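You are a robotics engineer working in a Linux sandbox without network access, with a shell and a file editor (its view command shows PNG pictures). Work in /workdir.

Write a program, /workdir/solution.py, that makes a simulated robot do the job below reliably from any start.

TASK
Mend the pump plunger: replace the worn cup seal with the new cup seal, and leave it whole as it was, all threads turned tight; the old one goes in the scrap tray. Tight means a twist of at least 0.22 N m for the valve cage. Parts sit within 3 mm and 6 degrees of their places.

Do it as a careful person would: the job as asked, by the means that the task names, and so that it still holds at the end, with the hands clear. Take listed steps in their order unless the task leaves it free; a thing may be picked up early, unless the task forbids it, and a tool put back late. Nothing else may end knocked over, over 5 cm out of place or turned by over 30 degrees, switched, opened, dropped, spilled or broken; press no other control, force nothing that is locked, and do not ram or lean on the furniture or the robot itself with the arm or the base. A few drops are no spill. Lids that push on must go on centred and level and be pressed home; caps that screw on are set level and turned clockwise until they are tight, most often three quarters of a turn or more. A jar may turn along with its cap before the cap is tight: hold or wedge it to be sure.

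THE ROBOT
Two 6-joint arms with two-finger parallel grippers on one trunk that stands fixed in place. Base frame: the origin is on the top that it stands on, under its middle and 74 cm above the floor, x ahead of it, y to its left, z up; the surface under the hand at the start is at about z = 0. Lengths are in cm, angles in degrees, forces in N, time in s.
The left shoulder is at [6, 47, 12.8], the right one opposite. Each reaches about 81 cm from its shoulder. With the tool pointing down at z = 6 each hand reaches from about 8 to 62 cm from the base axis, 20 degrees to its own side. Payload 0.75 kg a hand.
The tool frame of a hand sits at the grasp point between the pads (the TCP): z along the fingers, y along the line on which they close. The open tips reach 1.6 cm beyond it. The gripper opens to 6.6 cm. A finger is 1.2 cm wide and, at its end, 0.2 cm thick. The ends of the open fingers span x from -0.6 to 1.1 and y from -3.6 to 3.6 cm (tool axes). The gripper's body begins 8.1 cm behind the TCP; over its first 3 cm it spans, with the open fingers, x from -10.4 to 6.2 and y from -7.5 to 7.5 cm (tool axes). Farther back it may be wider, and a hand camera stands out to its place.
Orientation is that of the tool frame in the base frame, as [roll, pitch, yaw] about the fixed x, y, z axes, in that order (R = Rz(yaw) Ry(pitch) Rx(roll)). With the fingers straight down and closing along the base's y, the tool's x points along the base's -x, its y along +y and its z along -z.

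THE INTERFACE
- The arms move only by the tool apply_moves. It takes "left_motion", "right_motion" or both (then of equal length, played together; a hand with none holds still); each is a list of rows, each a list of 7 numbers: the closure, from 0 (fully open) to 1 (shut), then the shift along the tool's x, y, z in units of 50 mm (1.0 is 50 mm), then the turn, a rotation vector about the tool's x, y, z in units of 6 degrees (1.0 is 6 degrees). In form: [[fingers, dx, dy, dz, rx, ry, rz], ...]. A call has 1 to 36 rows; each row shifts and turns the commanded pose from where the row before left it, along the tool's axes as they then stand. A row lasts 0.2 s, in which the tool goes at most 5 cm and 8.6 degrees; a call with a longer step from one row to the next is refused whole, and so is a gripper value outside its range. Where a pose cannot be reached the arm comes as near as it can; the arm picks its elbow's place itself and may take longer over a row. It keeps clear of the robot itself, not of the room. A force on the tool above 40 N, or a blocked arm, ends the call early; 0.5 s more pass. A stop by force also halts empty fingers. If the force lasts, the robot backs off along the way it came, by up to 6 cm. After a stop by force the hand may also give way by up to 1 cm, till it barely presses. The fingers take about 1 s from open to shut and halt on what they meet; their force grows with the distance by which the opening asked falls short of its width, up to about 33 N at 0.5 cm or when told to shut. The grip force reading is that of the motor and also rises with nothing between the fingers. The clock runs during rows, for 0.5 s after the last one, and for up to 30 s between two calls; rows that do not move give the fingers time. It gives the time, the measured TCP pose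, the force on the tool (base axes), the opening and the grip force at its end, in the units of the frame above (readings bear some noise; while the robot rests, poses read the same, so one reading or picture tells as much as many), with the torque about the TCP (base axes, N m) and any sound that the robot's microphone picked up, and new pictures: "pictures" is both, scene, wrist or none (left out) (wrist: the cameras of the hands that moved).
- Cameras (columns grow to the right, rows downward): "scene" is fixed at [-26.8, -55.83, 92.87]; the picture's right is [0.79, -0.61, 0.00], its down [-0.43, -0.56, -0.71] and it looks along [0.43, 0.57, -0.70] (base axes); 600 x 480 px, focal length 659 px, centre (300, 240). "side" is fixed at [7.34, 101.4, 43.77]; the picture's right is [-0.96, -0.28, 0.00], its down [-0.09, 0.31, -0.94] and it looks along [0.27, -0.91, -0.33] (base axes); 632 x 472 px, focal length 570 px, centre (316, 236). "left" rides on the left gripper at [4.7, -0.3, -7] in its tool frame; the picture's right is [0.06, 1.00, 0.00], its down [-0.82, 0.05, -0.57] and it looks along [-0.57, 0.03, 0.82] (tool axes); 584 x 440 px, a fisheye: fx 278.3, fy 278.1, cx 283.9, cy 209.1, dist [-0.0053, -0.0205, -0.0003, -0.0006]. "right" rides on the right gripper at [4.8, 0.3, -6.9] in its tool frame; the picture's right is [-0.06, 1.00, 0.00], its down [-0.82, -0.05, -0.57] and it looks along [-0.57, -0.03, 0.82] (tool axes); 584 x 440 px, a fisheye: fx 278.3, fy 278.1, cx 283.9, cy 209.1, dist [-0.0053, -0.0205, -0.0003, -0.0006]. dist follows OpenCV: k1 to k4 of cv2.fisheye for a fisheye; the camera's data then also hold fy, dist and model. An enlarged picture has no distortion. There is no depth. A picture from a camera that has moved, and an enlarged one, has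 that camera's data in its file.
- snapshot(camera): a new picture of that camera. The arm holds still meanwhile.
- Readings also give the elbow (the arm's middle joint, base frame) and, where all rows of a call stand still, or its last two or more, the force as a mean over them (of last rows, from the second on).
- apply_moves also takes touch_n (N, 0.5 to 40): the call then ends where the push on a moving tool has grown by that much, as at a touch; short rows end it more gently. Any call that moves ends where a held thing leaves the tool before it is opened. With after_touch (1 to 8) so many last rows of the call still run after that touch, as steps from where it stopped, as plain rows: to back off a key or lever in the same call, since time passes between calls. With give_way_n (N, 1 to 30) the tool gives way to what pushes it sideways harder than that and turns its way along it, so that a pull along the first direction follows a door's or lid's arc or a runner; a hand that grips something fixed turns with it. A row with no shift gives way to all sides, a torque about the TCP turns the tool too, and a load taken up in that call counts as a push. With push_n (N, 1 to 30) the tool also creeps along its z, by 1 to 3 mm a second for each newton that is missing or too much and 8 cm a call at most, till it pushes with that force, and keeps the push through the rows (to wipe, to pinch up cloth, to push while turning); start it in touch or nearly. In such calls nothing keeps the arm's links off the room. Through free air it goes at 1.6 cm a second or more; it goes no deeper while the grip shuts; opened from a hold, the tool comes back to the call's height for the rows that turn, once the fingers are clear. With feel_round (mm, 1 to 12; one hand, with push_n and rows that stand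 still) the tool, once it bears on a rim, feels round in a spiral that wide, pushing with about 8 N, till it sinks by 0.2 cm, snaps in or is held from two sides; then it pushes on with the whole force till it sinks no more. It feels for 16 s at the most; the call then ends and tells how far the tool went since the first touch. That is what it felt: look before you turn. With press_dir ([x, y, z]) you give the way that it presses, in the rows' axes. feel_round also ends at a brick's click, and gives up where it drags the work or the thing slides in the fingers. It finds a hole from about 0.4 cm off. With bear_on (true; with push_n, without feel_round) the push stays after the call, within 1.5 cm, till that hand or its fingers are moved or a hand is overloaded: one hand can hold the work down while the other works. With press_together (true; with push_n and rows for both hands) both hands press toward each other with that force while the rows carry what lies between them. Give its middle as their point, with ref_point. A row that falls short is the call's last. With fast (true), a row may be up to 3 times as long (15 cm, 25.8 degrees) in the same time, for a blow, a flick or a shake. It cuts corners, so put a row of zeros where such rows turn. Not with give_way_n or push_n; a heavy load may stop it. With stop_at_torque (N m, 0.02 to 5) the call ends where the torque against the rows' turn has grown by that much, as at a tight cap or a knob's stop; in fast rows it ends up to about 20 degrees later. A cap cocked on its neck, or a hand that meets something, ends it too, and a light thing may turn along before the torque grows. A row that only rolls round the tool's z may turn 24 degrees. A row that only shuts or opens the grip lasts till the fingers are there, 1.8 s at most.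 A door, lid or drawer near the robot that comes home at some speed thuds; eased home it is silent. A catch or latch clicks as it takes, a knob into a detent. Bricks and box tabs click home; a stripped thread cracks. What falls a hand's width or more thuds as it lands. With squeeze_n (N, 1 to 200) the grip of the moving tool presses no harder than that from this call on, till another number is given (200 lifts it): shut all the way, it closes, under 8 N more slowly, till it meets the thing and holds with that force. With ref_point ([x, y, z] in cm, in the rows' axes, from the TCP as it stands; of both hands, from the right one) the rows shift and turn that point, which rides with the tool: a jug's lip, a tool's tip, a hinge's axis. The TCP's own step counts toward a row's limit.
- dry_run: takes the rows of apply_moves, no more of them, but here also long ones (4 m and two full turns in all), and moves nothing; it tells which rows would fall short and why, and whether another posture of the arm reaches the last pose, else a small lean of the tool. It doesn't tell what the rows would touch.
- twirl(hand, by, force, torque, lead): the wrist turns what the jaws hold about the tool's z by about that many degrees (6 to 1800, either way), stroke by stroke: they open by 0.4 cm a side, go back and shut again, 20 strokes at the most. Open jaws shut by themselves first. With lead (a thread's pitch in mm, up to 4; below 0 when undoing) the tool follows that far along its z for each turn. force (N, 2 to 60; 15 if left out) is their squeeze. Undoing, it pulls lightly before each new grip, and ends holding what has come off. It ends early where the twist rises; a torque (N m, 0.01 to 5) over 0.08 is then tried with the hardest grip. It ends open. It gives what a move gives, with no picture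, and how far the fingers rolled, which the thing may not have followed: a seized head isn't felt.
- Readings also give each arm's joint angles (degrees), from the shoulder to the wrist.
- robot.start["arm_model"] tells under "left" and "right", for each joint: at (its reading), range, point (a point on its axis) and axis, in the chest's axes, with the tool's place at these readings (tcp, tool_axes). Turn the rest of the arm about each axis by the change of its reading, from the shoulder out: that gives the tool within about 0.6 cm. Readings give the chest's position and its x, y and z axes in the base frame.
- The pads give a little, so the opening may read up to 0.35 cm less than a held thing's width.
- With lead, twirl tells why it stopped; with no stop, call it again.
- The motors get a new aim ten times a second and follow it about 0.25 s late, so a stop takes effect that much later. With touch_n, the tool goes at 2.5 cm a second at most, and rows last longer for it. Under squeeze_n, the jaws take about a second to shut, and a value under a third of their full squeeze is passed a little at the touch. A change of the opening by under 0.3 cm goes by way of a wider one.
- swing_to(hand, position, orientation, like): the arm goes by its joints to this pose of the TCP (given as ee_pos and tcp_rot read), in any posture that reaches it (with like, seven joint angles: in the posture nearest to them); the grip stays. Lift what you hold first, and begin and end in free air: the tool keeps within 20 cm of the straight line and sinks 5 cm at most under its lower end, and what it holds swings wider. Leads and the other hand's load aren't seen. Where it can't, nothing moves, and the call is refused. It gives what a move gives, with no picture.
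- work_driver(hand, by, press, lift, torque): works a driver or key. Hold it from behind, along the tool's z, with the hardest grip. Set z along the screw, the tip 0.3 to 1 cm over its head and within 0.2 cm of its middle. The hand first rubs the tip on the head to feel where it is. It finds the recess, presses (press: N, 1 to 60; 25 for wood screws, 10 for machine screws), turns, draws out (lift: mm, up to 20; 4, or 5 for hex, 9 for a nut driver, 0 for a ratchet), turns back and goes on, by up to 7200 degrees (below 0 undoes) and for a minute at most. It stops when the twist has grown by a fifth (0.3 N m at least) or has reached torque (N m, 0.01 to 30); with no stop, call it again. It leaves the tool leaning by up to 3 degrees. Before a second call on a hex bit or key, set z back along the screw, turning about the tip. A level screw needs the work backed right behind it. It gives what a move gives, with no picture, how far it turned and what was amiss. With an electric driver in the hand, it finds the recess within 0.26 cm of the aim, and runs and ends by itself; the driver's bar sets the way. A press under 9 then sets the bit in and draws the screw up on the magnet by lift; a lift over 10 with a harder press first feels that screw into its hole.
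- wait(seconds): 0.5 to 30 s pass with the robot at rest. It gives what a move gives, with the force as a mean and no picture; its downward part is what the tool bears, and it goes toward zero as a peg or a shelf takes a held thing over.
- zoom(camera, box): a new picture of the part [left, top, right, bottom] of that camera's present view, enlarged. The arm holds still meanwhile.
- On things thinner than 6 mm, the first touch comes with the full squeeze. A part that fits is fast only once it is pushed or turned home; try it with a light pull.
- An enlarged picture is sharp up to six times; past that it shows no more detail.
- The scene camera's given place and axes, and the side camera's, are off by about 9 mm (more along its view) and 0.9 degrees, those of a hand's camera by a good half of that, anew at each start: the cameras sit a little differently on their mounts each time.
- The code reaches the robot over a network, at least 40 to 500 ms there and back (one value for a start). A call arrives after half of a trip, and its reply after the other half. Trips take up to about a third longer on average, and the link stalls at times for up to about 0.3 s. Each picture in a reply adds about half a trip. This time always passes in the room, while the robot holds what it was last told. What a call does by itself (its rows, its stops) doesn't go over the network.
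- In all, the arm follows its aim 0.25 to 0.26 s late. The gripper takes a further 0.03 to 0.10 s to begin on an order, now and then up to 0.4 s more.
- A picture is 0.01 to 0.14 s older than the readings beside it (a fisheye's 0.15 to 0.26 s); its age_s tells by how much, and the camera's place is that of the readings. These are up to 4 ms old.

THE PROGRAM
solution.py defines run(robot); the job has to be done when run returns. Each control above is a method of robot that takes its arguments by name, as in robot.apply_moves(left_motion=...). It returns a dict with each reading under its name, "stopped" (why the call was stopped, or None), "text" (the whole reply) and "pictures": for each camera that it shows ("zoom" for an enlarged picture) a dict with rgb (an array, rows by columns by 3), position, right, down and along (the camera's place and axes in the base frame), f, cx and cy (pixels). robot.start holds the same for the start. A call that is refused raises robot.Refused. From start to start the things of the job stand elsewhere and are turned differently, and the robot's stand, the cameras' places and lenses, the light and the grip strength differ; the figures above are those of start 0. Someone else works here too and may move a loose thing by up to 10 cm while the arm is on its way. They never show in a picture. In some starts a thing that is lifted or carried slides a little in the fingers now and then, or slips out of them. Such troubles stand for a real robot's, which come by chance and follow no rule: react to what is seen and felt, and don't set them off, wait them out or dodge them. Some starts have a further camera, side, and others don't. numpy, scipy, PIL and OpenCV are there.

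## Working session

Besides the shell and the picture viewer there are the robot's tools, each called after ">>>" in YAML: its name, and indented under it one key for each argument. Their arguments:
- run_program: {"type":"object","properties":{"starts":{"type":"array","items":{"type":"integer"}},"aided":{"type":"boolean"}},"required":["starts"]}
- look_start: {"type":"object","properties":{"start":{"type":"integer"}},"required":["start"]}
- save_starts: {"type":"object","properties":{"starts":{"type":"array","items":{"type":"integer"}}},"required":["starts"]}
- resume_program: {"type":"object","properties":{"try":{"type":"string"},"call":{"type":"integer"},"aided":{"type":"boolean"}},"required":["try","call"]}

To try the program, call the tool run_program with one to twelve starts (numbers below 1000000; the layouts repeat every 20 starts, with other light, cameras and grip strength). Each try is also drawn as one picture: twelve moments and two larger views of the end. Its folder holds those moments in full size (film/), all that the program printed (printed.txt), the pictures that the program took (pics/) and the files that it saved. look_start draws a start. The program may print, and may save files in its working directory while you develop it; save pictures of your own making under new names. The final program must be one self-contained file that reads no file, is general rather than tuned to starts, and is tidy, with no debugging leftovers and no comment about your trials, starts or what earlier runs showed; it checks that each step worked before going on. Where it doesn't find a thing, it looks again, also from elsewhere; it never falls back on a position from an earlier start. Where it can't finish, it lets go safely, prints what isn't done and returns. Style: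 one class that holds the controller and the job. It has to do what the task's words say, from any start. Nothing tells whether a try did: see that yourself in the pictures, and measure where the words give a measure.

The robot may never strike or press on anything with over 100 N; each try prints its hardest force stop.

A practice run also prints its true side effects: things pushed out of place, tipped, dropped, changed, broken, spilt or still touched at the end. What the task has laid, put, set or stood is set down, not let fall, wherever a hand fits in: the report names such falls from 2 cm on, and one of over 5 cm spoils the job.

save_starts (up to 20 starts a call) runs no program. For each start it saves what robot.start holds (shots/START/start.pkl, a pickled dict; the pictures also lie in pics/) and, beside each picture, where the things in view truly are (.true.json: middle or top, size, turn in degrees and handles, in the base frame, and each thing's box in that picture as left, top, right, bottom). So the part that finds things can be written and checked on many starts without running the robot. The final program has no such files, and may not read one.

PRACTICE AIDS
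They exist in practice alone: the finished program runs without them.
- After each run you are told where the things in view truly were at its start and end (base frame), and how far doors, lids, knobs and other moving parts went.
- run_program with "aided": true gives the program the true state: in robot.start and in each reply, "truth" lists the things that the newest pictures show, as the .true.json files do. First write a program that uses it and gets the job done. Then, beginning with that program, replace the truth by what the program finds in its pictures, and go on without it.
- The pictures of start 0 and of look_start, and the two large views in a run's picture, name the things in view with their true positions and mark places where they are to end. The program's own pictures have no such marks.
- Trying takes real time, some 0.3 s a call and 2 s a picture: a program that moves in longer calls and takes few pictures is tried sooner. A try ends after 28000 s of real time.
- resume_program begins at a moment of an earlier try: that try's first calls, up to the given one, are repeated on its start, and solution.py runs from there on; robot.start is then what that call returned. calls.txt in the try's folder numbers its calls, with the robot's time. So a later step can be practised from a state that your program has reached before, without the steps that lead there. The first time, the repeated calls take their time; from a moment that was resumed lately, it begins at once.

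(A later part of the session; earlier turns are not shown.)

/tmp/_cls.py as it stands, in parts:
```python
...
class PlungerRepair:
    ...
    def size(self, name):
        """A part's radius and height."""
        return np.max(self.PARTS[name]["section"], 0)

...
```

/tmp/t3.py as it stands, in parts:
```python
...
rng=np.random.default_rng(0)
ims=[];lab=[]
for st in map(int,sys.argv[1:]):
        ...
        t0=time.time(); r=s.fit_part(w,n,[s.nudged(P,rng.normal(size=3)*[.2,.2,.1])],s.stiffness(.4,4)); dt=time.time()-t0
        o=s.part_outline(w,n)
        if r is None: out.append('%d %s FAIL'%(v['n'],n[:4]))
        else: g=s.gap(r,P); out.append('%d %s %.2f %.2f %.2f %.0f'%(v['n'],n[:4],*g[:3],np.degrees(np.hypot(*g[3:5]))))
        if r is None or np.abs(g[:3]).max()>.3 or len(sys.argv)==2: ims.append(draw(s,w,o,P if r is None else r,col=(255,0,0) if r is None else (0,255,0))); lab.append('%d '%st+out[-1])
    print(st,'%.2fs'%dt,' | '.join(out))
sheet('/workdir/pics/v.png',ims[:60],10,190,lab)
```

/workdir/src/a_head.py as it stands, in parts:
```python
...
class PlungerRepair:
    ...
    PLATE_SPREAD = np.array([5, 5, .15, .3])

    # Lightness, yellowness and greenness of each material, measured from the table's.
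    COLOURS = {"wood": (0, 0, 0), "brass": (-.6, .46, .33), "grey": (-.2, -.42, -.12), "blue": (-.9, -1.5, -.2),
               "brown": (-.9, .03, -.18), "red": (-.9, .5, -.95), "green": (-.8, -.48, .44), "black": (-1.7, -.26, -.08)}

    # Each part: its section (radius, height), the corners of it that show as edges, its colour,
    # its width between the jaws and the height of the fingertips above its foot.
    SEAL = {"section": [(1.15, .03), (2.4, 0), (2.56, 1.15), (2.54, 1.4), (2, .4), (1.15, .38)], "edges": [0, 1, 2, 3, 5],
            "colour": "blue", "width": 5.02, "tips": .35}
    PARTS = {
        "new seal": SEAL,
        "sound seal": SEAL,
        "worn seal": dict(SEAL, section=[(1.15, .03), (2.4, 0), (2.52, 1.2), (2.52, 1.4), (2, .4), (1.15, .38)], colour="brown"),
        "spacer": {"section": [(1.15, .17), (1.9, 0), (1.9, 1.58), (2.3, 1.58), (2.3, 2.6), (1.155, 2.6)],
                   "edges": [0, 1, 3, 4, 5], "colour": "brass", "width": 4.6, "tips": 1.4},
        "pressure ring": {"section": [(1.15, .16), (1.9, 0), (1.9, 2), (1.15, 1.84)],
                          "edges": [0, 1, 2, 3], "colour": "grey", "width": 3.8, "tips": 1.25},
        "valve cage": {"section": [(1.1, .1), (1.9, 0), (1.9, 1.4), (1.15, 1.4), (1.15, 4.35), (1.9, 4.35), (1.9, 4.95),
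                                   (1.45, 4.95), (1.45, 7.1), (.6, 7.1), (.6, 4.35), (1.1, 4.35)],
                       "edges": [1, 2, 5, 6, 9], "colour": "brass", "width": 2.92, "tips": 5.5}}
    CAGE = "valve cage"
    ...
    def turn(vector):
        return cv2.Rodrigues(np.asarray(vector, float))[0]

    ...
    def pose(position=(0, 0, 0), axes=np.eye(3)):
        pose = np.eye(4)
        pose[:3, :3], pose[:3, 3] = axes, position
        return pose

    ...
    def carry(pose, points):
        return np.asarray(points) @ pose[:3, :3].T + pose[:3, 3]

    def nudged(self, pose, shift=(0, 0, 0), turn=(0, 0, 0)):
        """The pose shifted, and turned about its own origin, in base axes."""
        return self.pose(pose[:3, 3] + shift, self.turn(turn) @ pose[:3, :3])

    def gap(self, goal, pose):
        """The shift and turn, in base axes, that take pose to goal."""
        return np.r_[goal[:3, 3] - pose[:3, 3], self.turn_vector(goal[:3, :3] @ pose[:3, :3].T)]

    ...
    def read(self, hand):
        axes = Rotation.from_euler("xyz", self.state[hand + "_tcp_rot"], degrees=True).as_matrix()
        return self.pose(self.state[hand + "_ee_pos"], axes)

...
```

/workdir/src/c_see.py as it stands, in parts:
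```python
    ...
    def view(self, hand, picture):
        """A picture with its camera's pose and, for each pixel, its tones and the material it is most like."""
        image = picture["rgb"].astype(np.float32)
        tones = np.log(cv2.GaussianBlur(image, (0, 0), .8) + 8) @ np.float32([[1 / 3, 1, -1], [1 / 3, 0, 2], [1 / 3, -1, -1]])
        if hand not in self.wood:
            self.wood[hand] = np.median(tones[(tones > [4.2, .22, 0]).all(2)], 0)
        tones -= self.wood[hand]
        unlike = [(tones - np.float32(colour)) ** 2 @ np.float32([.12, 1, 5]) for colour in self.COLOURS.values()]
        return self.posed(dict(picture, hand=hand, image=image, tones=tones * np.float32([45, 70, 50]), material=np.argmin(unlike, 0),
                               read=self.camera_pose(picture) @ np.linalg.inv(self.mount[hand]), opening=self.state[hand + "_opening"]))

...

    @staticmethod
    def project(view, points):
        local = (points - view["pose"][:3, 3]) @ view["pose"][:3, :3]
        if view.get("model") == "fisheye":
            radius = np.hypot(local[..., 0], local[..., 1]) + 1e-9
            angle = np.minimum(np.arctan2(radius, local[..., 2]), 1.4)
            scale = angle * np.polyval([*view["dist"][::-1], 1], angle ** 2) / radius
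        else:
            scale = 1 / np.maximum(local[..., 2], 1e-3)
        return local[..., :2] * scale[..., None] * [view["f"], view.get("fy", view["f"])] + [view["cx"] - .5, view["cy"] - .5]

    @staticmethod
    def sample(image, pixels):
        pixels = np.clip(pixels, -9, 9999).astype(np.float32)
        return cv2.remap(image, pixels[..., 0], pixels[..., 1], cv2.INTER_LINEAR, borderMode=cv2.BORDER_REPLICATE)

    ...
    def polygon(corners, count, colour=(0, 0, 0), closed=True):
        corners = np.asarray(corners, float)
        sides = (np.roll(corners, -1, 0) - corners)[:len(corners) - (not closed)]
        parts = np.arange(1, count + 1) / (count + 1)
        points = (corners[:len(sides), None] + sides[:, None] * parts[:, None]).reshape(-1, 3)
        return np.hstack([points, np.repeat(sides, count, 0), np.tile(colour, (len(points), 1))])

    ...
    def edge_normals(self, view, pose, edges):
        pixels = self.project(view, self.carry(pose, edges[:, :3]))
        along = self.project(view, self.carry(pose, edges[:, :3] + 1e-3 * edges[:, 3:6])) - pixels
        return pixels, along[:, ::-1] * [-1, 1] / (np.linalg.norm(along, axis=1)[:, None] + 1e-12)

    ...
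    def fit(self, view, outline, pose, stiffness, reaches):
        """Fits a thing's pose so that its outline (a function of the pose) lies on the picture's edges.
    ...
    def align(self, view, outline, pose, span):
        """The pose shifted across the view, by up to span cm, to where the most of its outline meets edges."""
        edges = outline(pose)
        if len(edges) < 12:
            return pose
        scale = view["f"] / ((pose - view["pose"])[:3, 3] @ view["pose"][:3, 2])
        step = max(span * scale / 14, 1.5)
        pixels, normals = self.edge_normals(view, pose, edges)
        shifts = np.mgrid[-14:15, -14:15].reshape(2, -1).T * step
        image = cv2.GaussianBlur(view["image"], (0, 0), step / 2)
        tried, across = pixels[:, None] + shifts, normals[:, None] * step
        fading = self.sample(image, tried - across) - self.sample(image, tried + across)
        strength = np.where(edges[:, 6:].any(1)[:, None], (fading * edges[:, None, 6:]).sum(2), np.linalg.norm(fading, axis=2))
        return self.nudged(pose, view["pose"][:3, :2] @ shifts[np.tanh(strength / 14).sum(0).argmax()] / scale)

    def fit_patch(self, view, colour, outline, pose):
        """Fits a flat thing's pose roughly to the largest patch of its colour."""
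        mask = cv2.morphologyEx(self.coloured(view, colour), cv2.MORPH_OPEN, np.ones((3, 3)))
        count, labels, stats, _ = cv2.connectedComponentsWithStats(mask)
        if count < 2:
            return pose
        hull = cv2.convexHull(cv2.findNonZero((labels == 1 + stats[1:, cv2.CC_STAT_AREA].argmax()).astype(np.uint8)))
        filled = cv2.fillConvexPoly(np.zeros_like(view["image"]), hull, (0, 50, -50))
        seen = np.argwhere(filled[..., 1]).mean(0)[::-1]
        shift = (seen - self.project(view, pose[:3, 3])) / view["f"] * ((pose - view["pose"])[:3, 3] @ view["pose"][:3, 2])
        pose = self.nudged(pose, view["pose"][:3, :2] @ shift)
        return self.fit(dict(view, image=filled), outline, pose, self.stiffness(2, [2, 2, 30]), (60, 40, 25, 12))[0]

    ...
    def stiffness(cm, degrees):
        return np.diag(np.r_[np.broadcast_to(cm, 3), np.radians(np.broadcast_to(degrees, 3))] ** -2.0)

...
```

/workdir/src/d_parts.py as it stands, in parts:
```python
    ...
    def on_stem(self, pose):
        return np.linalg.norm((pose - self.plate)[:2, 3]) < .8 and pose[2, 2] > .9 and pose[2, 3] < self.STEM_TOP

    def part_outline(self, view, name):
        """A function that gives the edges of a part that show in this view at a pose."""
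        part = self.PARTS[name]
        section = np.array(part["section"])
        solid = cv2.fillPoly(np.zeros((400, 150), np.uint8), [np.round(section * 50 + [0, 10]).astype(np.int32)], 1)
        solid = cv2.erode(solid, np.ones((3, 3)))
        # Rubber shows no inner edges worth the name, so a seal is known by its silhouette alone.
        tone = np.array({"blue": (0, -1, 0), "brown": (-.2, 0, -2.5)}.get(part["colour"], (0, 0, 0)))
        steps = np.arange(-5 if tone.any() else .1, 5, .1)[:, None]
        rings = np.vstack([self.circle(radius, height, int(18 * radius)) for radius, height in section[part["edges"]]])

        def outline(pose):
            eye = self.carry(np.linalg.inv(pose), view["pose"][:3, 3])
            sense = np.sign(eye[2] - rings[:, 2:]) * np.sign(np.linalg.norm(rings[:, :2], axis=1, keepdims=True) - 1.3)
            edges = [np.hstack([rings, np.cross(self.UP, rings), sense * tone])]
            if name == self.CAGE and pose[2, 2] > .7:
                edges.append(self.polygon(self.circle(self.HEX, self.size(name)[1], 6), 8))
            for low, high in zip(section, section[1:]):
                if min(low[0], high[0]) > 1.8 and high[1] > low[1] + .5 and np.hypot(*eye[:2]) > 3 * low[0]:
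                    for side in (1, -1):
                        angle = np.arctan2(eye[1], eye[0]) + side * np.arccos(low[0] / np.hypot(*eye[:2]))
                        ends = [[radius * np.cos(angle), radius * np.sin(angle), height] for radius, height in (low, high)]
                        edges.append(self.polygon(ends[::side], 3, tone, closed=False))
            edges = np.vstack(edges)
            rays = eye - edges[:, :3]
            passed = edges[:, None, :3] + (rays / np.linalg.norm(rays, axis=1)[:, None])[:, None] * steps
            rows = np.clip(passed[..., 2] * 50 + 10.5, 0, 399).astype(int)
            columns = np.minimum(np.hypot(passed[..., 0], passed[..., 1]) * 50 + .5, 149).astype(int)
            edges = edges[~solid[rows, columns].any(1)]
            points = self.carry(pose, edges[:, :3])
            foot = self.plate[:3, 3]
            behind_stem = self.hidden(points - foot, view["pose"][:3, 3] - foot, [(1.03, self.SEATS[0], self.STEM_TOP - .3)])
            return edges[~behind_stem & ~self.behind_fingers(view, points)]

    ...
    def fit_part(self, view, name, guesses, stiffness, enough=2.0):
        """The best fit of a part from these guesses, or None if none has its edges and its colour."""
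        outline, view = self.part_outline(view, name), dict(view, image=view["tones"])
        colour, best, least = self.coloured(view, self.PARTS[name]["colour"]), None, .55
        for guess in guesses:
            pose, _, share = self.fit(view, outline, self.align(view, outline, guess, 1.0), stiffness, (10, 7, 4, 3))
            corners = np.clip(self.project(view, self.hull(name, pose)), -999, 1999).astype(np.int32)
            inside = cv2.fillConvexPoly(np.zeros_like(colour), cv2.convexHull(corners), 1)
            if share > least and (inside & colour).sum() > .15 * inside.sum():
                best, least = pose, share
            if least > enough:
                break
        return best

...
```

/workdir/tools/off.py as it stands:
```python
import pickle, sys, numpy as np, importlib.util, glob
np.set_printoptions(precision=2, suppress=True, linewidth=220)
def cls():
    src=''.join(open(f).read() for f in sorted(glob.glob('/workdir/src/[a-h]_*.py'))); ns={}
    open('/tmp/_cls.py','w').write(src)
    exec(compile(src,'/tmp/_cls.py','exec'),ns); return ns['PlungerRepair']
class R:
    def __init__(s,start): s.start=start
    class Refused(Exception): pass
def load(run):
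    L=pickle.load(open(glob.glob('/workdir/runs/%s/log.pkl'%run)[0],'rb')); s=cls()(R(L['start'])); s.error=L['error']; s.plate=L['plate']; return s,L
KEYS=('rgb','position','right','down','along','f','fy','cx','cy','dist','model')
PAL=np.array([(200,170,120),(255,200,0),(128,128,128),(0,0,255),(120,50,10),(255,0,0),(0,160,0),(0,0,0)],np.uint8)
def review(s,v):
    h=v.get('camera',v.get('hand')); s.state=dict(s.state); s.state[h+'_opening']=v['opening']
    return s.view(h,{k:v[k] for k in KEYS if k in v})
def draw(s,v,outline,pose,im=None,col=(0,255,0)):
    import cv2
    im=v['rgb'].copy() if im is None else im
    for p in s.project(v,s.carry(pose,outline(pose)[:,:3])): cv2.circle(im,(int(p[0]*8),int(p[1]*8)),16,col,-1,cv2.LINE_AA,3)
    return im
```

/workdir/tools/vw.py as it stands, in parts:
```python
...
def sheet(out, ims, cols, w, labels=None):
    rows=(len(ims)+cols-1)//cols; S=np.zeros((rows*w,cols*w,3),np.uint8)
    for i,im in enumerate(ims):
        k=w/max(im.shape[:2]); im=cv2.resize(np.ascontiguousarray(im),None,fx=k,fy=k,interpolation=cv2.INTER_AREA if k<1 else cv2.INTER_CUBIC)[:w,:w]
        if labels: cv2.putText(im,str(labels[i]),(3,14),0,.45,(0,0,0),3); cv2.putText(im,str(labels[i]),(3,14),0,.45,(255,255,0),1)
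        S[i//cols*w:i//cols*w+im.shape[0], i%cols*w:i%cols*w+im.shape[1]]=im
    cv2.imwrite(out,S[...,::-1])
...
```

View /workdir/pics/v.png

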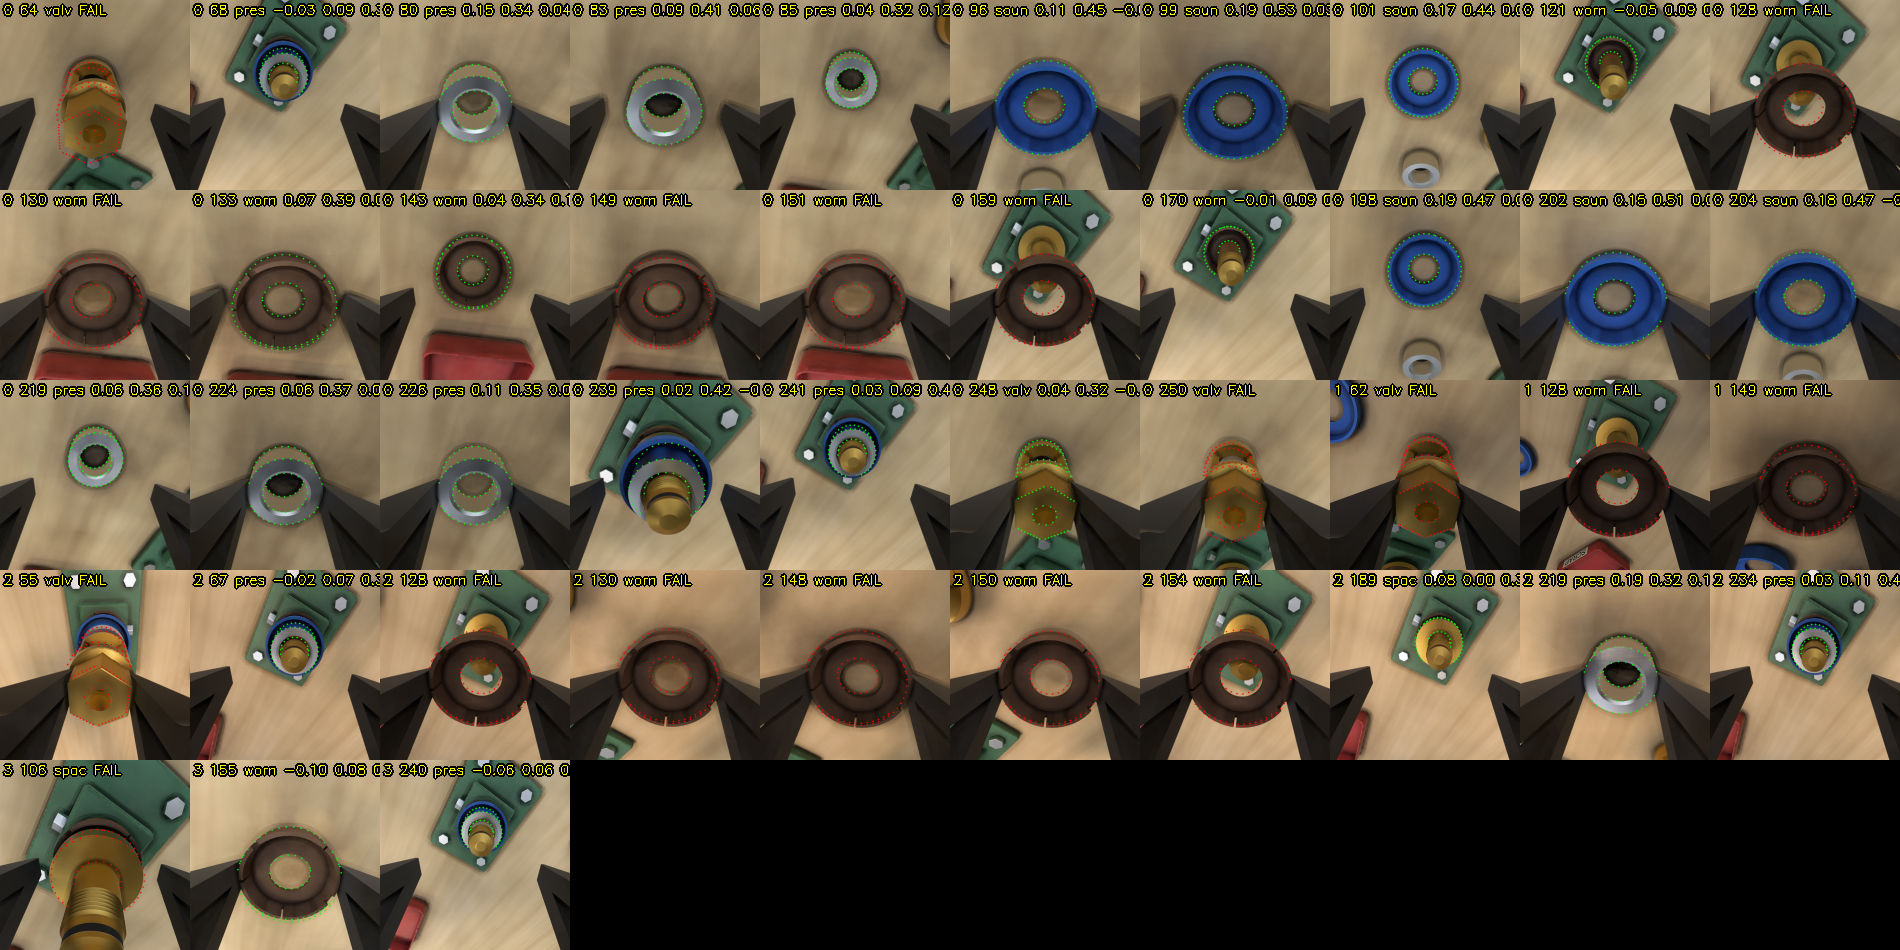

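```bash
cd /workdir; python3 - <<'E'
c=open('src/c_see.py').read()
c=c.replace('''    @staticmethod
    def project(view, points):''','''    @staticmethod
    def scale(view, pose):
        """Pixels per cm at a pose."""
        return view["f"] / max((pose - view["pose"])[:3, 3] @ view["pose"][:3, 2], 1)

    def toned(self, view, pose):
        """The view with its tones for an image, no finer than 30 pixels a cm at this pose."""
        factor = min(30 / self.scale(view, pose), 1)
        resized = {key: cv2.resize(view[key], None, fx=factor, fy=factor, interpolation=way) for key, way in
                   (("rgb", cv2.INTER_AREA), ("tones", cv2.INTER_AREA), ("material", cv2.INTER_NEAREST))}
        return dict(view, **resized, **{key: view[key] * factor for key in ("f", "fy", "cx", "cy") if key in view}, image=resized["tones"])

    @staticmethod
    def project(view, points):''')
c=c.replace('material=np.argmin(unlike, 0),','material=np.uint8(np.argmin(unlike, 0)),')
c=c.replace('''        scale = view["f"] / ((pose - view["pose"])[:3, 3] @ view["pose"][:3, 2])
''','''        scale = self.scale(view, pose)
''')
c=c.replace('''/ view["f"] * ((pose - view["pose"])[:3, 3] @ view["pose"][:3, 2])''','''/ self.scale(view, pose)''')
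open('src/c_see.py','w').write(c)
d=open('src/d_parts.py').read()
d=d.replace('''dict(view, image=view["tones"])
        colour, best''','''self.toned(view, guesses[0])
        colour, best''').replace('(10, 7, 4, 3))','(7, 4, 3, 2))')
open('src/d_parts.py','w').write(d)
t=open('/tmp/t3.py').read()
t=t.replace("    out=[]\n","    out=[]; sh={}; f0=s.fit\n    def fit(*a):\n        r=f0(*a); s.sh=r[2]; return r\n    s.fit=fit\n")
t=t.replace("        o=s.part_outline(w,n)\n","        o=s.part_outline(w,n); k=(n,'held' if v['opening']<5.5 else 'free','stem' if s.on_stem(P) else 'over' if P[2,3]>11.9 else 'table'); ALL.setdefault(k,[]).append(np.r_[s.sh,w['tool'][:3,:3].T@s.gap(r,P)[:3],np.degrees(np.hypot(*s.gap(r,P)[3:5]))] if r is not None else np.r_[s.sh,[np.nan]*4])\n")
t=t.replace("ims=[];lab=[]","ims=[];lab=[];ALL={}").replace("    print(st,'%.2fs'%dt,' | '.join(out))\n","").replace(">.3 or",">.55 or")
t+='''
for k in sorted(ALL):
    a=np.array(ALL[k]); print(k,len(a),'fail',np.isnan(a[:,1]).sum(),'share',np.percentile(a[:,0],[0,10,50]),'mean',np.nanmean(a[:,1:],0),'sd',np.nanstd(a[:,1:],0))
'''
t=t.replace("sheet('/workdir","if ims: sheet('/workdir")
open('/tmp/t3.py','w').write(t)
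E
python3 /tmp/t3.py 0 1 2 3 4 6 8 13
```

```text
('pressure ring', 'free', 'stem') 28 fail 0 share [0.7  0.82 0.88] mean [ 0.09  0.03 -0.26  0.76] sd [0.07 0.08 0.12 1.1 ]
('pressure ring', 'free', 'table') 22 fail 0 share [0.95 0.96 0.97] mean [ 0.08  0.07 -0.13  0.51] sd [0.15 0.16 0.07 0.29]
('pressure ring', 'held', 'over') 14 fail 0 share [0.92 0.95 0.97] mean [ 0.04  0.01 -0.08  0.6 ] sd [0.07 0.07 0.05 0.26]
('pressure ring', 'held', 'stem') 14 fail 3 share [0.72 0.79 0.89] mean [ 0.07  0.01 -0.11  0.41] sd [0.06 0.08 0.04 0.33]
('pressure ring', 'held', 'table') 20 fail 0 share [0.83 0.86 0.99] mean [ 0.11  0.09 -0.08  0.5 ] sd [0.14 0.17 0.07 0.29]
('sound seal', 'free', 'stem') 26 fail 0 share [0.79 0.84 0.92] mean [ 0.06  0.01 -0.05  3.16] sd [0.05 0.08 0.06 1.28]
('sound seal', 'free', 'table') 23 fail 0 share [0.83 0.86 0.88] mean [ 0.11  0.06 -0.07  1.46] sd [0.15 0.16 0.08 0.59]
('sound seal', 'held', 'over') 14 fail 0 share [0.7  0.73 0.74] mean [ 0.04 -0.01 -0.02  1.26] sd [0.08 0.07 0.04 0.43]
('sound seal', 'held', 'stem') 13 fail 0 share [0.78 0.83 0.9 ] mean [ 0.11  0.03 -0.05  4.46] sd [0.06 0.11 0.04 0.91]
('sound seal', 'held', 'table') 21 fail 0 share [0.74 0.77 0.84] mean [ 0.11  0.07 -0.04  1.23] sd [0.14 0.18 0.08 0.76]
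('spacer', 'free', 'stem') 30 fail 0 share [0.59 0.79 0.91] mean [ 0.03 -0.   -0.17  1.7 ] sd [0.08 0.08 0.13 2.  ]
('spacer', 'free', 'table') 19 fail 0 share [0.94 0.95 0.98] mean [ 0.08  0.06 -0.12  0.54] sd [0.15 0.08 0.13 0.25]
('spacer', 'held', 'over') 12 fail 0 share [0.94 0.94 0.98] mean [ 0.01  0.02 -0.03  0.42] sd [0.06 0.05 0.03 0.25]
('spacer', 'held', 'stem') 17 fail 0 share [0.58 0.8  0.92] mean [ 0.04 -0.01 -0.06  2.04] sd [0.09 0.1  0.08 2.14]
('spacer', 'held', 'table') 17 fail 0 share [0.95 0.96 0.98] mean [ 0.07  0.08 -0.06  0.74] sd [0.16 0.09 0.11 0.4 ]
('valve cage', 'free', 'stem') 12 fail 0 share [0.76 0.77 0.83] mean [ 0.07 -0.01  0.01  0.95] sd [0.08 0.06 0.02 0.46]
('valve cage', 'free', 'table') 20 fail 1 share [0.27 0.82 0.89] mean [0.09 0.06 0.12 0.46] sd [0.05 0.14 0.05 0.12]
('valve cage', 'held', 'over') 14 fail 1 share [0.27 0.7  0.85] mean [0.06 0.   0.07 0.84] sd [0.08 0.1  0.05 0.67]
('valve cage', 'held', 'stem') 14 fail 2 share [0.25 0.5  0.83] mean [0.09 0.03 0.05 0.75] sd [0.04 0.09 0.05 0.33]
('valve cage', 'held', 'table') 19 fail 4 share [0.3  0.34 0.86] mean [0.08 0.05 0.09 0.67] sd [0.07 0.12 0.06 0.34]
('worn seal', 'free', 'stem') 30 fail 4 share [0.46 0.71 0.87] mean [ 0.06  0.01 -0.18  0.93] sd [0.05 0.08 0.13 0.46]
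('worn seal', 'free', 'table') 21 fail 3 share [0.37 0.45 0.83] mean [ 0.11  0.08 -0.15  0.74] sd [0.12 0.1  0.05 0.5 ]
('worn seal', 'held', 'over') 15 fail 4 share [0.25 0.37 0.61] mean [ 0.03  0.05 -0.12  2.39] sd [0.06 0.06 0.06 1.04]
('worn seal', 'held', 'stem') 15 fail 2 share [0.5  0.61 0.76] mean [ 0.09  0.05 -0.09  2.68] sd [0.06 0.1  0.05 2.26]
('worn seal', 'held', 'table') 21 fail 3 share [0.18 0.41 0.7 ] mean [ 0.07  0.07 -0.14  0.99] sd [0.12 0.1  0.07 0.6 ]
```

```bash
cd /workdir; cat > /tmp/t4.py <<'E'
import sys; sys.path.insert(0,'/workdir/tools')
from off import *; from vw import sheet
import cv2
ims=[];lab=[]
for st,ns in ((0,(128,130,76)),(2,(128,150,72)),(4,(None,)),(8,(None,))):
    s,L=load('007_start%d'%st)
    for v in L['views']:
        if v.get('model')=='fisheye': review(s,v)
    P=[v for v in L['views'] if 'peek' in v['by']]
    if ns[0] is None: ns=[P[i]['n'] for i in (29,30,7)]
    for n in ns:
        w=review(s,[v for v in P if v['n']==n][0])
        ims+=[w['rgb'],PAL[w['material']],np.dstack([np.clip(128+6*w['tones'][...,2],0,255).astype(np.uint8)]*3)]; lab+=['%d %d'%(st,n)]*3
sheet('/workdir/pics/v.png',ims,9,210,lab)
E
cp pics/v.png pics/v2.png; python3 /tmp/t4.py
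```

```text
(no output)
```

View /workdir/pics/v.png

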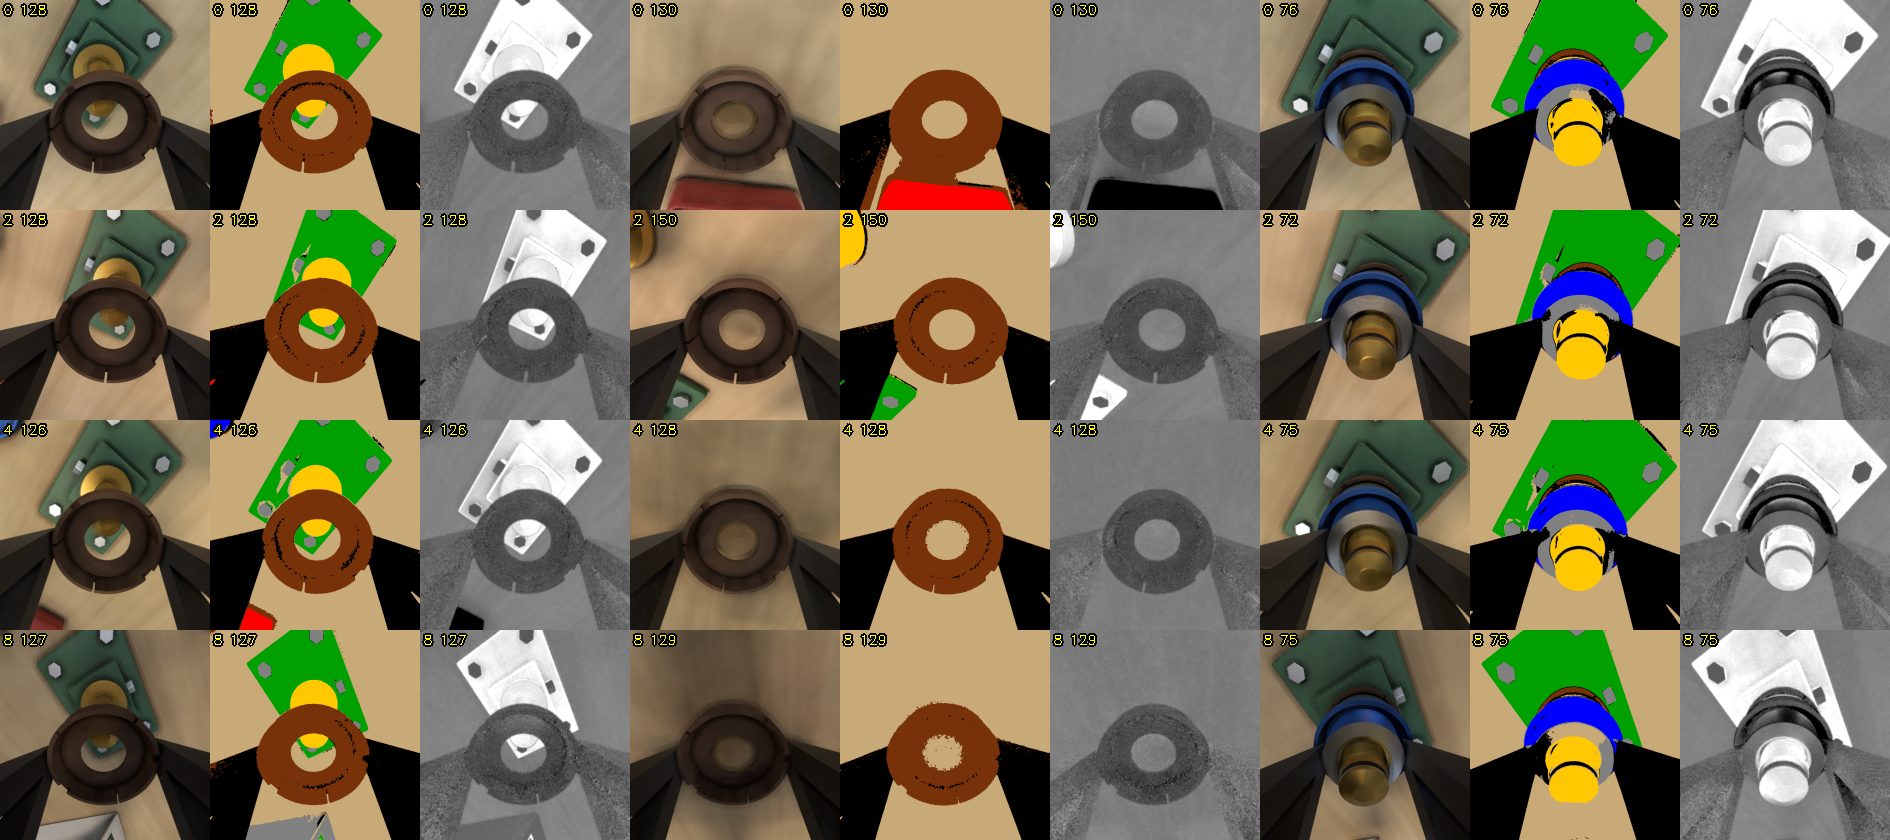

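```bash
cd /workdir; cat > /tmp/t5.py <<'E'
import sys; sys.path.insert(0,'/workdir/tools')
from off import *; from vw import sheet
import cv2
NM={'valve cage':'valve cage','pressure ring':'pressure ring','cup seal':'sound seal','seal spacer':'spacer','worn cup seal':'worn seal'}
ims=[];lab=[]
for st,ns in ((0,((128,'worn cup seal'),(130,'worn cup seal'),(94,'cup seal'),(64,'valve cage'),(250,'valve cage'))),(2,((150,'worn cup seal'),))):
    s,L=load('007_start%d'%st);  S=np.array([t for t in L['start']['truth'] if t['name']=='valve cage'][0]['centre'])*[1,1,0]
    for v in L['views']:
        if v.get('model')=='fisheye': review(s,v)
    for k,name in ns:
        v=[v for v in L['views'] if v['n']==k][0]; w=review(s,v); n=NM[name]
        t=min([t for t in v['truth'] if t['name']==name],key=lambda t:np.linalg.norm(t['centre']-w['tool'][:3,3]))
        P=s.pose(s.carry(s.plate,np.array(t['centre'])-S)-s.UP*s.size(n)[1]/2, s.turn(s.UP*np.radians(t['yaw']+90)))
        o=s.part_outline(w,n); u=s.toned(w,P); A=s.align(u,o,P,1.0); F,_,sh=s.fit(u,o,A,s.stiffness(.4,4),(7,4,3,2))
        im=draw(s,w,o,A,col=(255,0,0)); draw(s,w,o,F,im); ims.append(im); lab.append('%d %.2f'%(k,sh))
sheet('/workdir/pics/v.png',ims,3,584,lab)
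E
python3 /tmp/t5.py
```

```text
(no output)
```

View /workdir/pics/v.png

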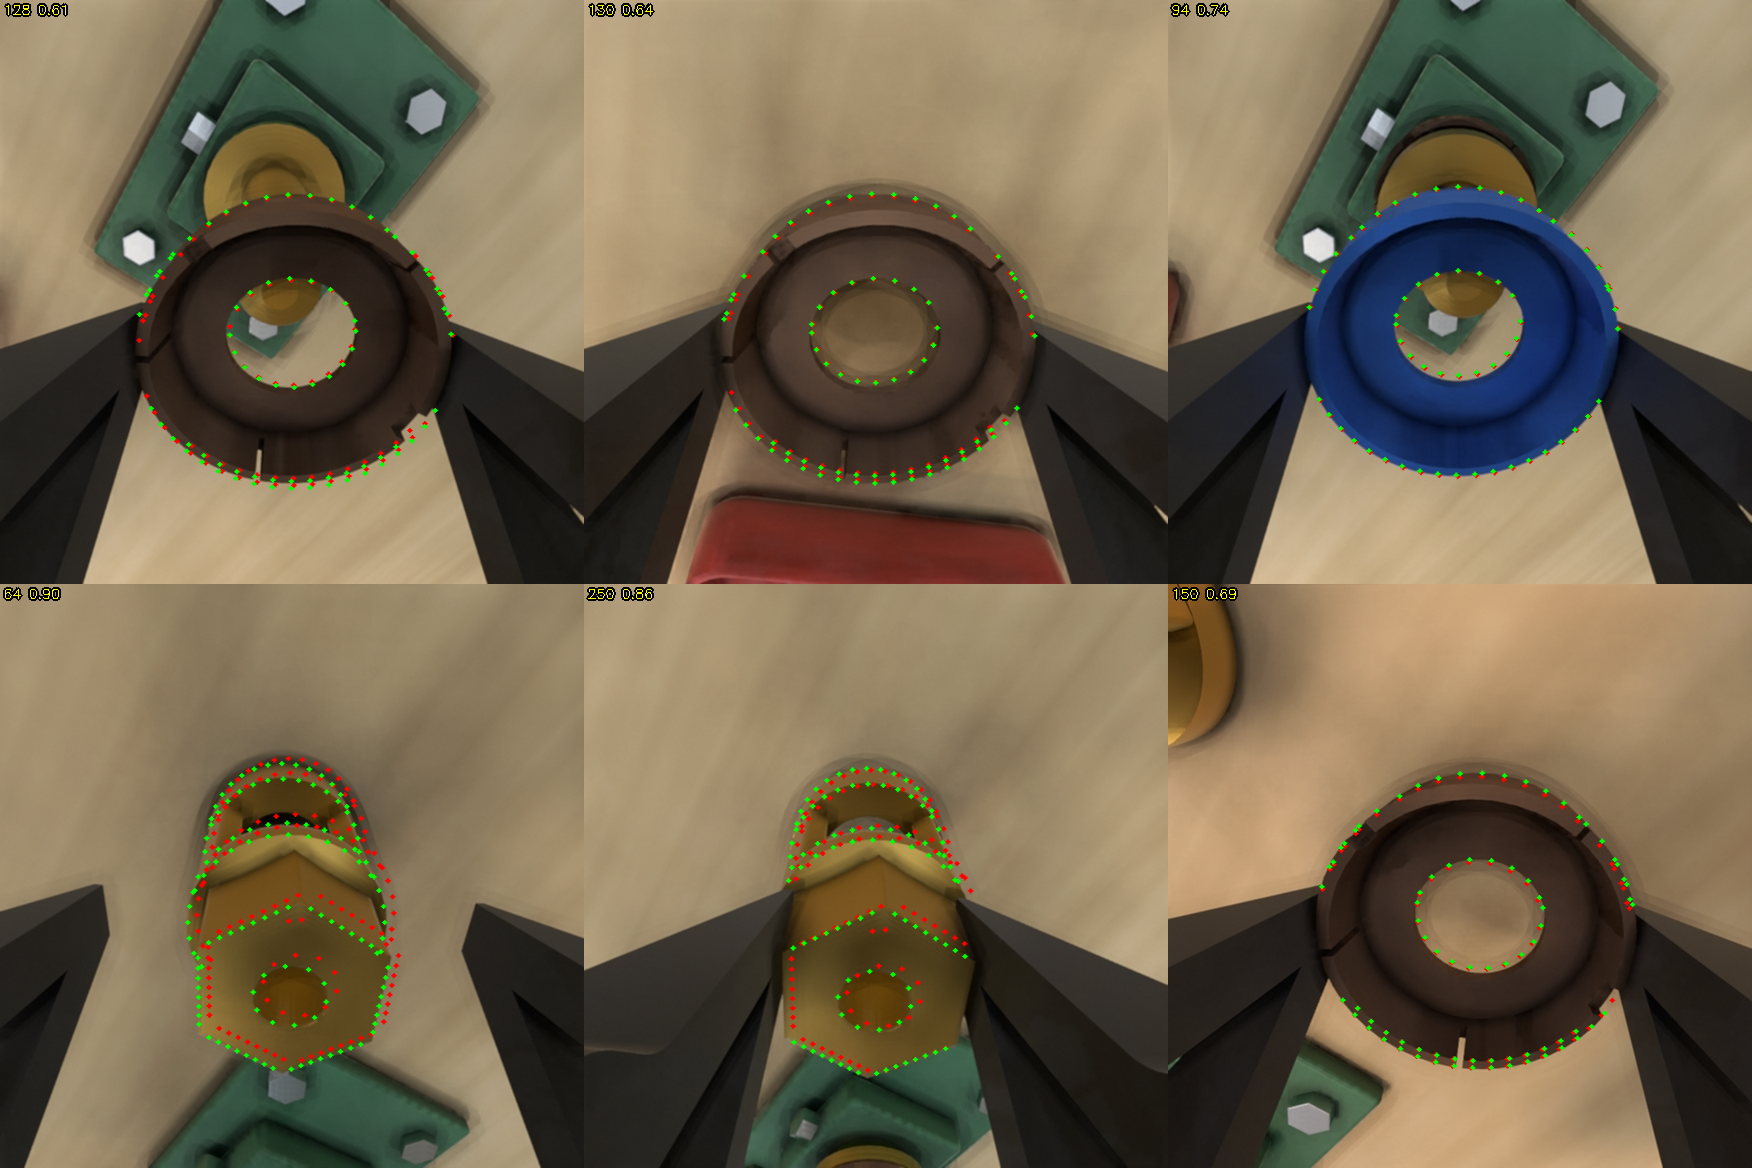

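```bash
cd /workdir; python3 - <<'E'
c=open('src/c_see.py').read()
old=c[c.index("        scale = self.scale(view, pose)\n        step = max(span"):c.index("    def fit_patch(self")]
new='''        step = max(span * self.scale(view, pose) / 14, 1.2)
        shifts = np.mgrid[-14:15, -14:15].reshape(2, -1).T * span / 14 @ view["pose"][:3, :2].T
        tried = self.project(view, self.carry(pose, edges[:, :3])[:, None] + shifts)
        image, across = cv2.GaussianBlur(view["image"], (0, 0), step / 2), self.edge_normals(view, pose, edges)[1][:, None] * step
        fading = self.sample(image, tried - across) - self.sample(image, tried + across)
        strength = np.where(edges[:, 6:].any(1)[:, None], (fading * edges[:, None, 6:]).sum(2), np.linalg.norm(fading, axis=2))
        return self.nudged(pose, shifts[np.tanh(strength / 14).sum(0).argmax()])

'''
c=c.replace(old,new)
open('src/c_see.py','w').write(c)
a=open('src/a_head.py').read()
a=a.replace('''[(1.15, .03), (2.4, 0), (2.56, 1.15), (2.54, 1.4), (2, .4), (1.15, .38)], "edges": [0, 1, 2, 3, 5]''','''[(1.15, .03), (2.4, 0), (2.55, 1.4), (2, .4), (1.15, .4)], "edges": [0, 1, 2, 4]''')
a=a.replace('''section=[(1.15, .03), (2.4, 0), (2.52, 1.2), (2.52, 1.4), (2, .4), (1.15, .38)], ''','''''')
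open('src/a_head.py','w').write(a)
E
cat > /tmp/mk.py <<'E'
import sys; sys.path.insert(0,'/workdir/tools')
from off import *
import cv2
NM={'valve cage':'valve cage','pressure ring':'pressure ring','cup seal':'sound seal','seal spacer':'spacer','worn cup seal':'worn seal'}
D=[]
for st in (0,1,2,3,4,6,8,13):
    s,L=load('007_start%d'%st); S=np.array([t for t in L['start']['truth'] if t['name']=='valve cage'][0]['centre'])*[1,1,0]
    marks=[(int(l.split()[0][1:]),' '.join(l.split()[3:])) for l in open('/workdir/runs/007_start%d/log.txt'%st) if '===' in l]
    for v in L['views']:
        if v.get('model')=='fisheye': review(s,v)
    for v in L['views']:
        if 'peek' not in v['by']: continue
        name=([m[1] for m in marks if m[0]<v['n']] or ['valve cage'])[-1]
        ts=[t for t in v['truth'] if t['name']==name]
        if not ts or 'cup' not in name: continue
        w=review(s,v)
        t=min(ts,key=lambda t:np.linalg.norm(t['centre']-w['tool'][:3,3]))
        if t['tilt']>1 or np.linalg.norm((t['centre']-w['tool'][:3,3])[:2])>3: continue
        n=NM[name]; P=s.pose(s.carry(s.plate,np.array(t['centre'])-S)-s.UP*s.size(n)[1]/2)
        if s.on_stem(P) or (P[2,3]<5 and v['n']%2): continue
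        D.append((n,s.toned(w,P),P,s.plate))
pickle.dump((L['start'],D),open('/tmp/seals.pkl','wb')); print(len(D))
E
python3 /tmp/mk.py; cat > /tmp/t6.py <<'E'
import sys; sys.path.insert(0,'/workdir/tools')
from off import *
st,D=pickle.load(open('/tmp/seals.pkl','rb')); s=cls()(R(st))
def ev(p,name):
    s.PARTS[name]=dict(s.PARTS[name],section=[(p[0],p[1]),(p[2],0),(p[3],1.4),(2,.4),(p[0],p[4])]); o=[]
    for n,w,P,pl in D:
        if n!=name: continue
        s.plate=pl; F,_,sh=s.fit(w,s.part_outline(w,n),w.get('F',P) if 'F' in w else s.align(w,s.part_outline(w,n),P,1),s.stiffness(.4,4),(4,2) if 'F' in w else (7,4,3,2)); w.setdefault('F',F); g=s.gap(F,P); T=w['tool'][:3,:3].T
        o.append(np.r_[sh,T@g[:3],np.degrees(T@g[3:])[:2],P[2,3]>5])
    o=np.array(o); return o[:,0].mean(),o[:,0].min(),o[o[:,-1]>0,1:6].mean(0),o[o[:,-1]==0,1:6].mean(0)
for name in ('sound seal','worn seal'):
    p=np.array([1.15,.03,2.4,2.55,.4]); b=ev(p,name); print(name,b)
    for it in range(2):
        for i,d in ((0,.015),(1,.04),(2,.03),(3,.025),(4,.05)):
            for sg in (1,-1):
                q=p.copy(); q[i]+=sg*d; r=ev(q,name)
                if r[0]>b[0]: p,b=q,r; break
        print(p,b)
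E
python3 /tmp/t6.py
```

```text
68
sound seal (np.float64(0.844933280351125), np.float64(0.7796610169491526), array([ 0.04, -0.01, -0.  , -0.06,  1.15]), array([ 0.13,  0.09, -0.02,  0.03,  0.34]))
[1.16 0.07 2.43 2.52 0.45] (np.float64(0.9233000293771904), np.float64(0.7796610169491526), array([-0.  , -0.  ,  0.03, -0.09, -0.95]), array([ 0.1 ,  0.1 , -0.03, -0.06, -1.7 ]))
[1.18 0.11 2.43 2.52 0.5 ] (np.float64(0.9805639974637375), np.float64(0.9344262295081968), array([-0.01, -0.  ,  0.03, -0.11, -1.17]), array([ 0.11,  0.1 , -0.04,  0.02, -1.06]))
worn seal (np.float64(0.7219051234006906), np.float64(0.29850746268656714), array([ 0.04,  0.01, -0.06,  0.09,  1.25]), array([ 0.04,  0.04, -0.09,  0.03,  0.47]))
[1.16 0.07 2.43 2.52 0.45] (np.float64(0.7795868255352343), np.float64(0.3787878787878788), array([-0.01,  0.01, -0.  ,  0.28, -0.89]), array([ 0.  ,  0.04, -0.06,  0.11, -1.61]))
[1.18 0.11 2.43 2.52 0.5 ] (np.float64(0.8400136205014103), np.float64(0.3939393939393939), array([-0.01,  0.01,  0.01,  0.24, -1.13]), array([ 0.01,  0.04, -0.05,  0.1 , -1.39]))
```

```bash
cd /workdir; python3 - <<'E'
a=open('src/a_head.py').read()
a=a.replace('''[(1.15, .03), (2.4, 0), (2.55, 1.4), (2, .4), (1.15, .4)]''','''[(1.18, .1), (2.42, 0), (2.525, 1.4), (2, .49), (1.18, .49)]''')
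open('src/a_head.py','w').write(a)
d=open('src/d_parts.py').read()
d=d.replace('''        tone = np.array({"blue": (0, -1, 0), "brown": (-.2, 0, -2.5)}.get(part["colour"], (0, 0, 0)))
        steps = np.arange(-5 if tone.any() else .1, 5, .1)[:, None]''','''        steps = np.arange(-5 if "seal" in name else .1, 5, .1)[:, None]''')
d=d.replace('''            sense = np.sign(eye[2] - rings[:, 2:]) * np.sign(np.linalg.norm(rings[:, :2], axis=1, keepdims=True) - 1.3)
            edges = [np.hstack([rings, np.cross(self.UP, rings), sense * tone])]''','''            edges = [np.hstack([rings, np.cross(self.UP, rings), np.zeros_like(rings)])]''')
d=d.replace("self.polygon(ends[::side], 3, tone, closed=False)","self.polygon(ends, 3, closed=False)")
d=d.replace('''        colour, best, least''','''        if "seal" in name:
            view["image"] = view["image"] * np.float32([.2, 1, 2])
        colour, best, least''')
d=d.replace("> .15 * inside.sum()","> .08 * inside.sum()")
open('src/d_parts.py','w').write(d)
E
python3 /tmp/t3.py 0 1 2 3 4 6 8 13
```

```text
('pressure ring', 'free', 'stem') 28 fail 0 share [0.81 0.82 0.88] mean [ 0.08  0.02 -0.26  0.58] sd [0.05 0.08 0.12 0.54]
('pressure ring', 'free', 'table') 22 fail 0 share [0.95 0.96 0.97] mean [ 0.08  0.07 -0.13  0.51] sd [0.15 0.16 0.07 0.29]
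('pressure ring', 'held', 'over') 14 fail 0 share [0.92 0.94 0.97] mean [ 0.04  0.01 -0.08  0.61] sd [0.07 0.07 0.05 0.25]
('pressure ring', 'held', 'stem') 14 fail 0 share [0.78 0.81 0.89] mean [ 0.08  0.   -0.11  0.4 ] sd [0.05 0.09 0.04 0.3 ]
('pressure ring', 'held', 'table') 20 fail 0 share [0.83 0.86 0.99] mean [ 0.11  0.09 -0.08  0.5 ] sd [0.14 0.17 0.07 0.3 ]
('sound seal', 'free', 'stem') 26 fail 0 share [0.88 0.91 0.98] mean [ 0.05  0.02 -0.12  0.89] sd [0.05 0.08 0.11 0.47]
('sound seal', 'free', 'table') 23 fail 0 share [0.91 0.94 0.97] mean [ 0.1   0.06 -0.09  0.69] sd [0.15 0.16 0.08 0.34]
('sound seal', 'held', 'over') 14 fail 0 share [0.9  0.92 0.98] mean [ 0.02 -0.   -0.01  0.5 ] sd [0.08 0.07 0.03 0.22]
('sound seal', 'held', 'stem') 13 fail 0 share [0.88 0.91 0.95] mean [ 0.05  0.03 -0.01  1.  ] sd [0.07 0.11 0.04 0.74]
('sound seal', 'held', 'table') 21 fail 0 share [0.97 0.97 1.  ] mean [ 0.08  0.07 -0.02  1.18] sd [0.15 0.18 0.07 0.51]
('spacer', 'free', 'stem') 30 fail 0 share [0.69 0.81 0.91] mean [ 0.03 -0.   -0.17  1.53] sd [0.08 0.09 0.13 1.79]
('spacer', 'free', 'table') 19 fail 0 share [0.94 0.95 0.98] mean [ 0.08  0.06 -0.12  0.54] sd [0.15 0.08 0.13 0.25]
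('spacer', 'held', 'over') 12 fail 0 share [0.94 0.94 0.98] mean [ 0.01  0.02 -0.03  0.43] sd [0.06 0.05 0.03 0.25]
('spacer', 'held', 'stem') 17 fail 0 share [0.84 0.88 0.93] mean [ 0.06 -0.01 -0.08  1.12] sd [0.08 0.1  0.05 1.33]
('spacer', 'held', 'table') 17 fail 0 share [0.95 0.96 0.98] mean [ 0.07  0.08 -0.06  0.74] sd [0.16 0.09 0.11 0.4 ]
('valve cage', 'free', 'stem') 12 fail 0 share [0.67 0.81 0.83] mean [ 0.06 -0.01  0.01  0.92] sd [0.05 0.06 0.03 0.46]
('valve cage', 'free', 'table') 20 fail 0 share [0.81 0.83 0.89] mean [0.1  0.07 0.12 0.47] sd [0.06 0.14 0.05 0.12]
('valve cage', 'held', 'over') 14 fail 0 share [0.8  0.82 0.86] mean [0.07 0.01 0.07 0.89] sd [0.08 0.09 0.05 0.71]
('valve cage', 'held', 'stem') 14 fail 0 share [0.71 0.77 0.82] mean [0.08 0.04 0.06 0.85] sd [0.05 0.09 0.05 0.38]
('valve cage', 'held', 'table') 19 fail 0 share [0.61 0.82 0.87] mean [0.08 0.06 0.09 0.67] sd [0.07 0.13 0.07 0.36]
('worn seal', 'free', 'stem') 30 fail 4 share [0.51 0.86 0.92] mean [ 0.03  0.01 -0.13  1.11] sd [0.06 0.08 0.11 0.51]
('worn seal', 'free', 'table') 21 fail 3 share [0.5  0.63 0.94] mean [ 0.08  0.08 -0.1   0.74] sd [0.13 0.1  0.04 0.46]
('worn seal', 'held', 'over') 15 fail 2 share [0.53 0.72 0.95] mean [-0.02  0.02  0.02  1.07] sd [0.07 0.06 0.04 0.41]
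('worn seal', 'held', 'stem') 15 fail 2 share [0.36 0.65 0.9 ] mean [ 0.03  0.05 -0.02  1.42] sd [0.07 0.1  0.05 0.98]
('worn seal', 'held', 'table') 21 fail 3 share [0.57 0.61 0.93] mean [ 0.02  0.07 -0.05  1.4 ] sd [0.11 0.1  0.06 0.42]
```

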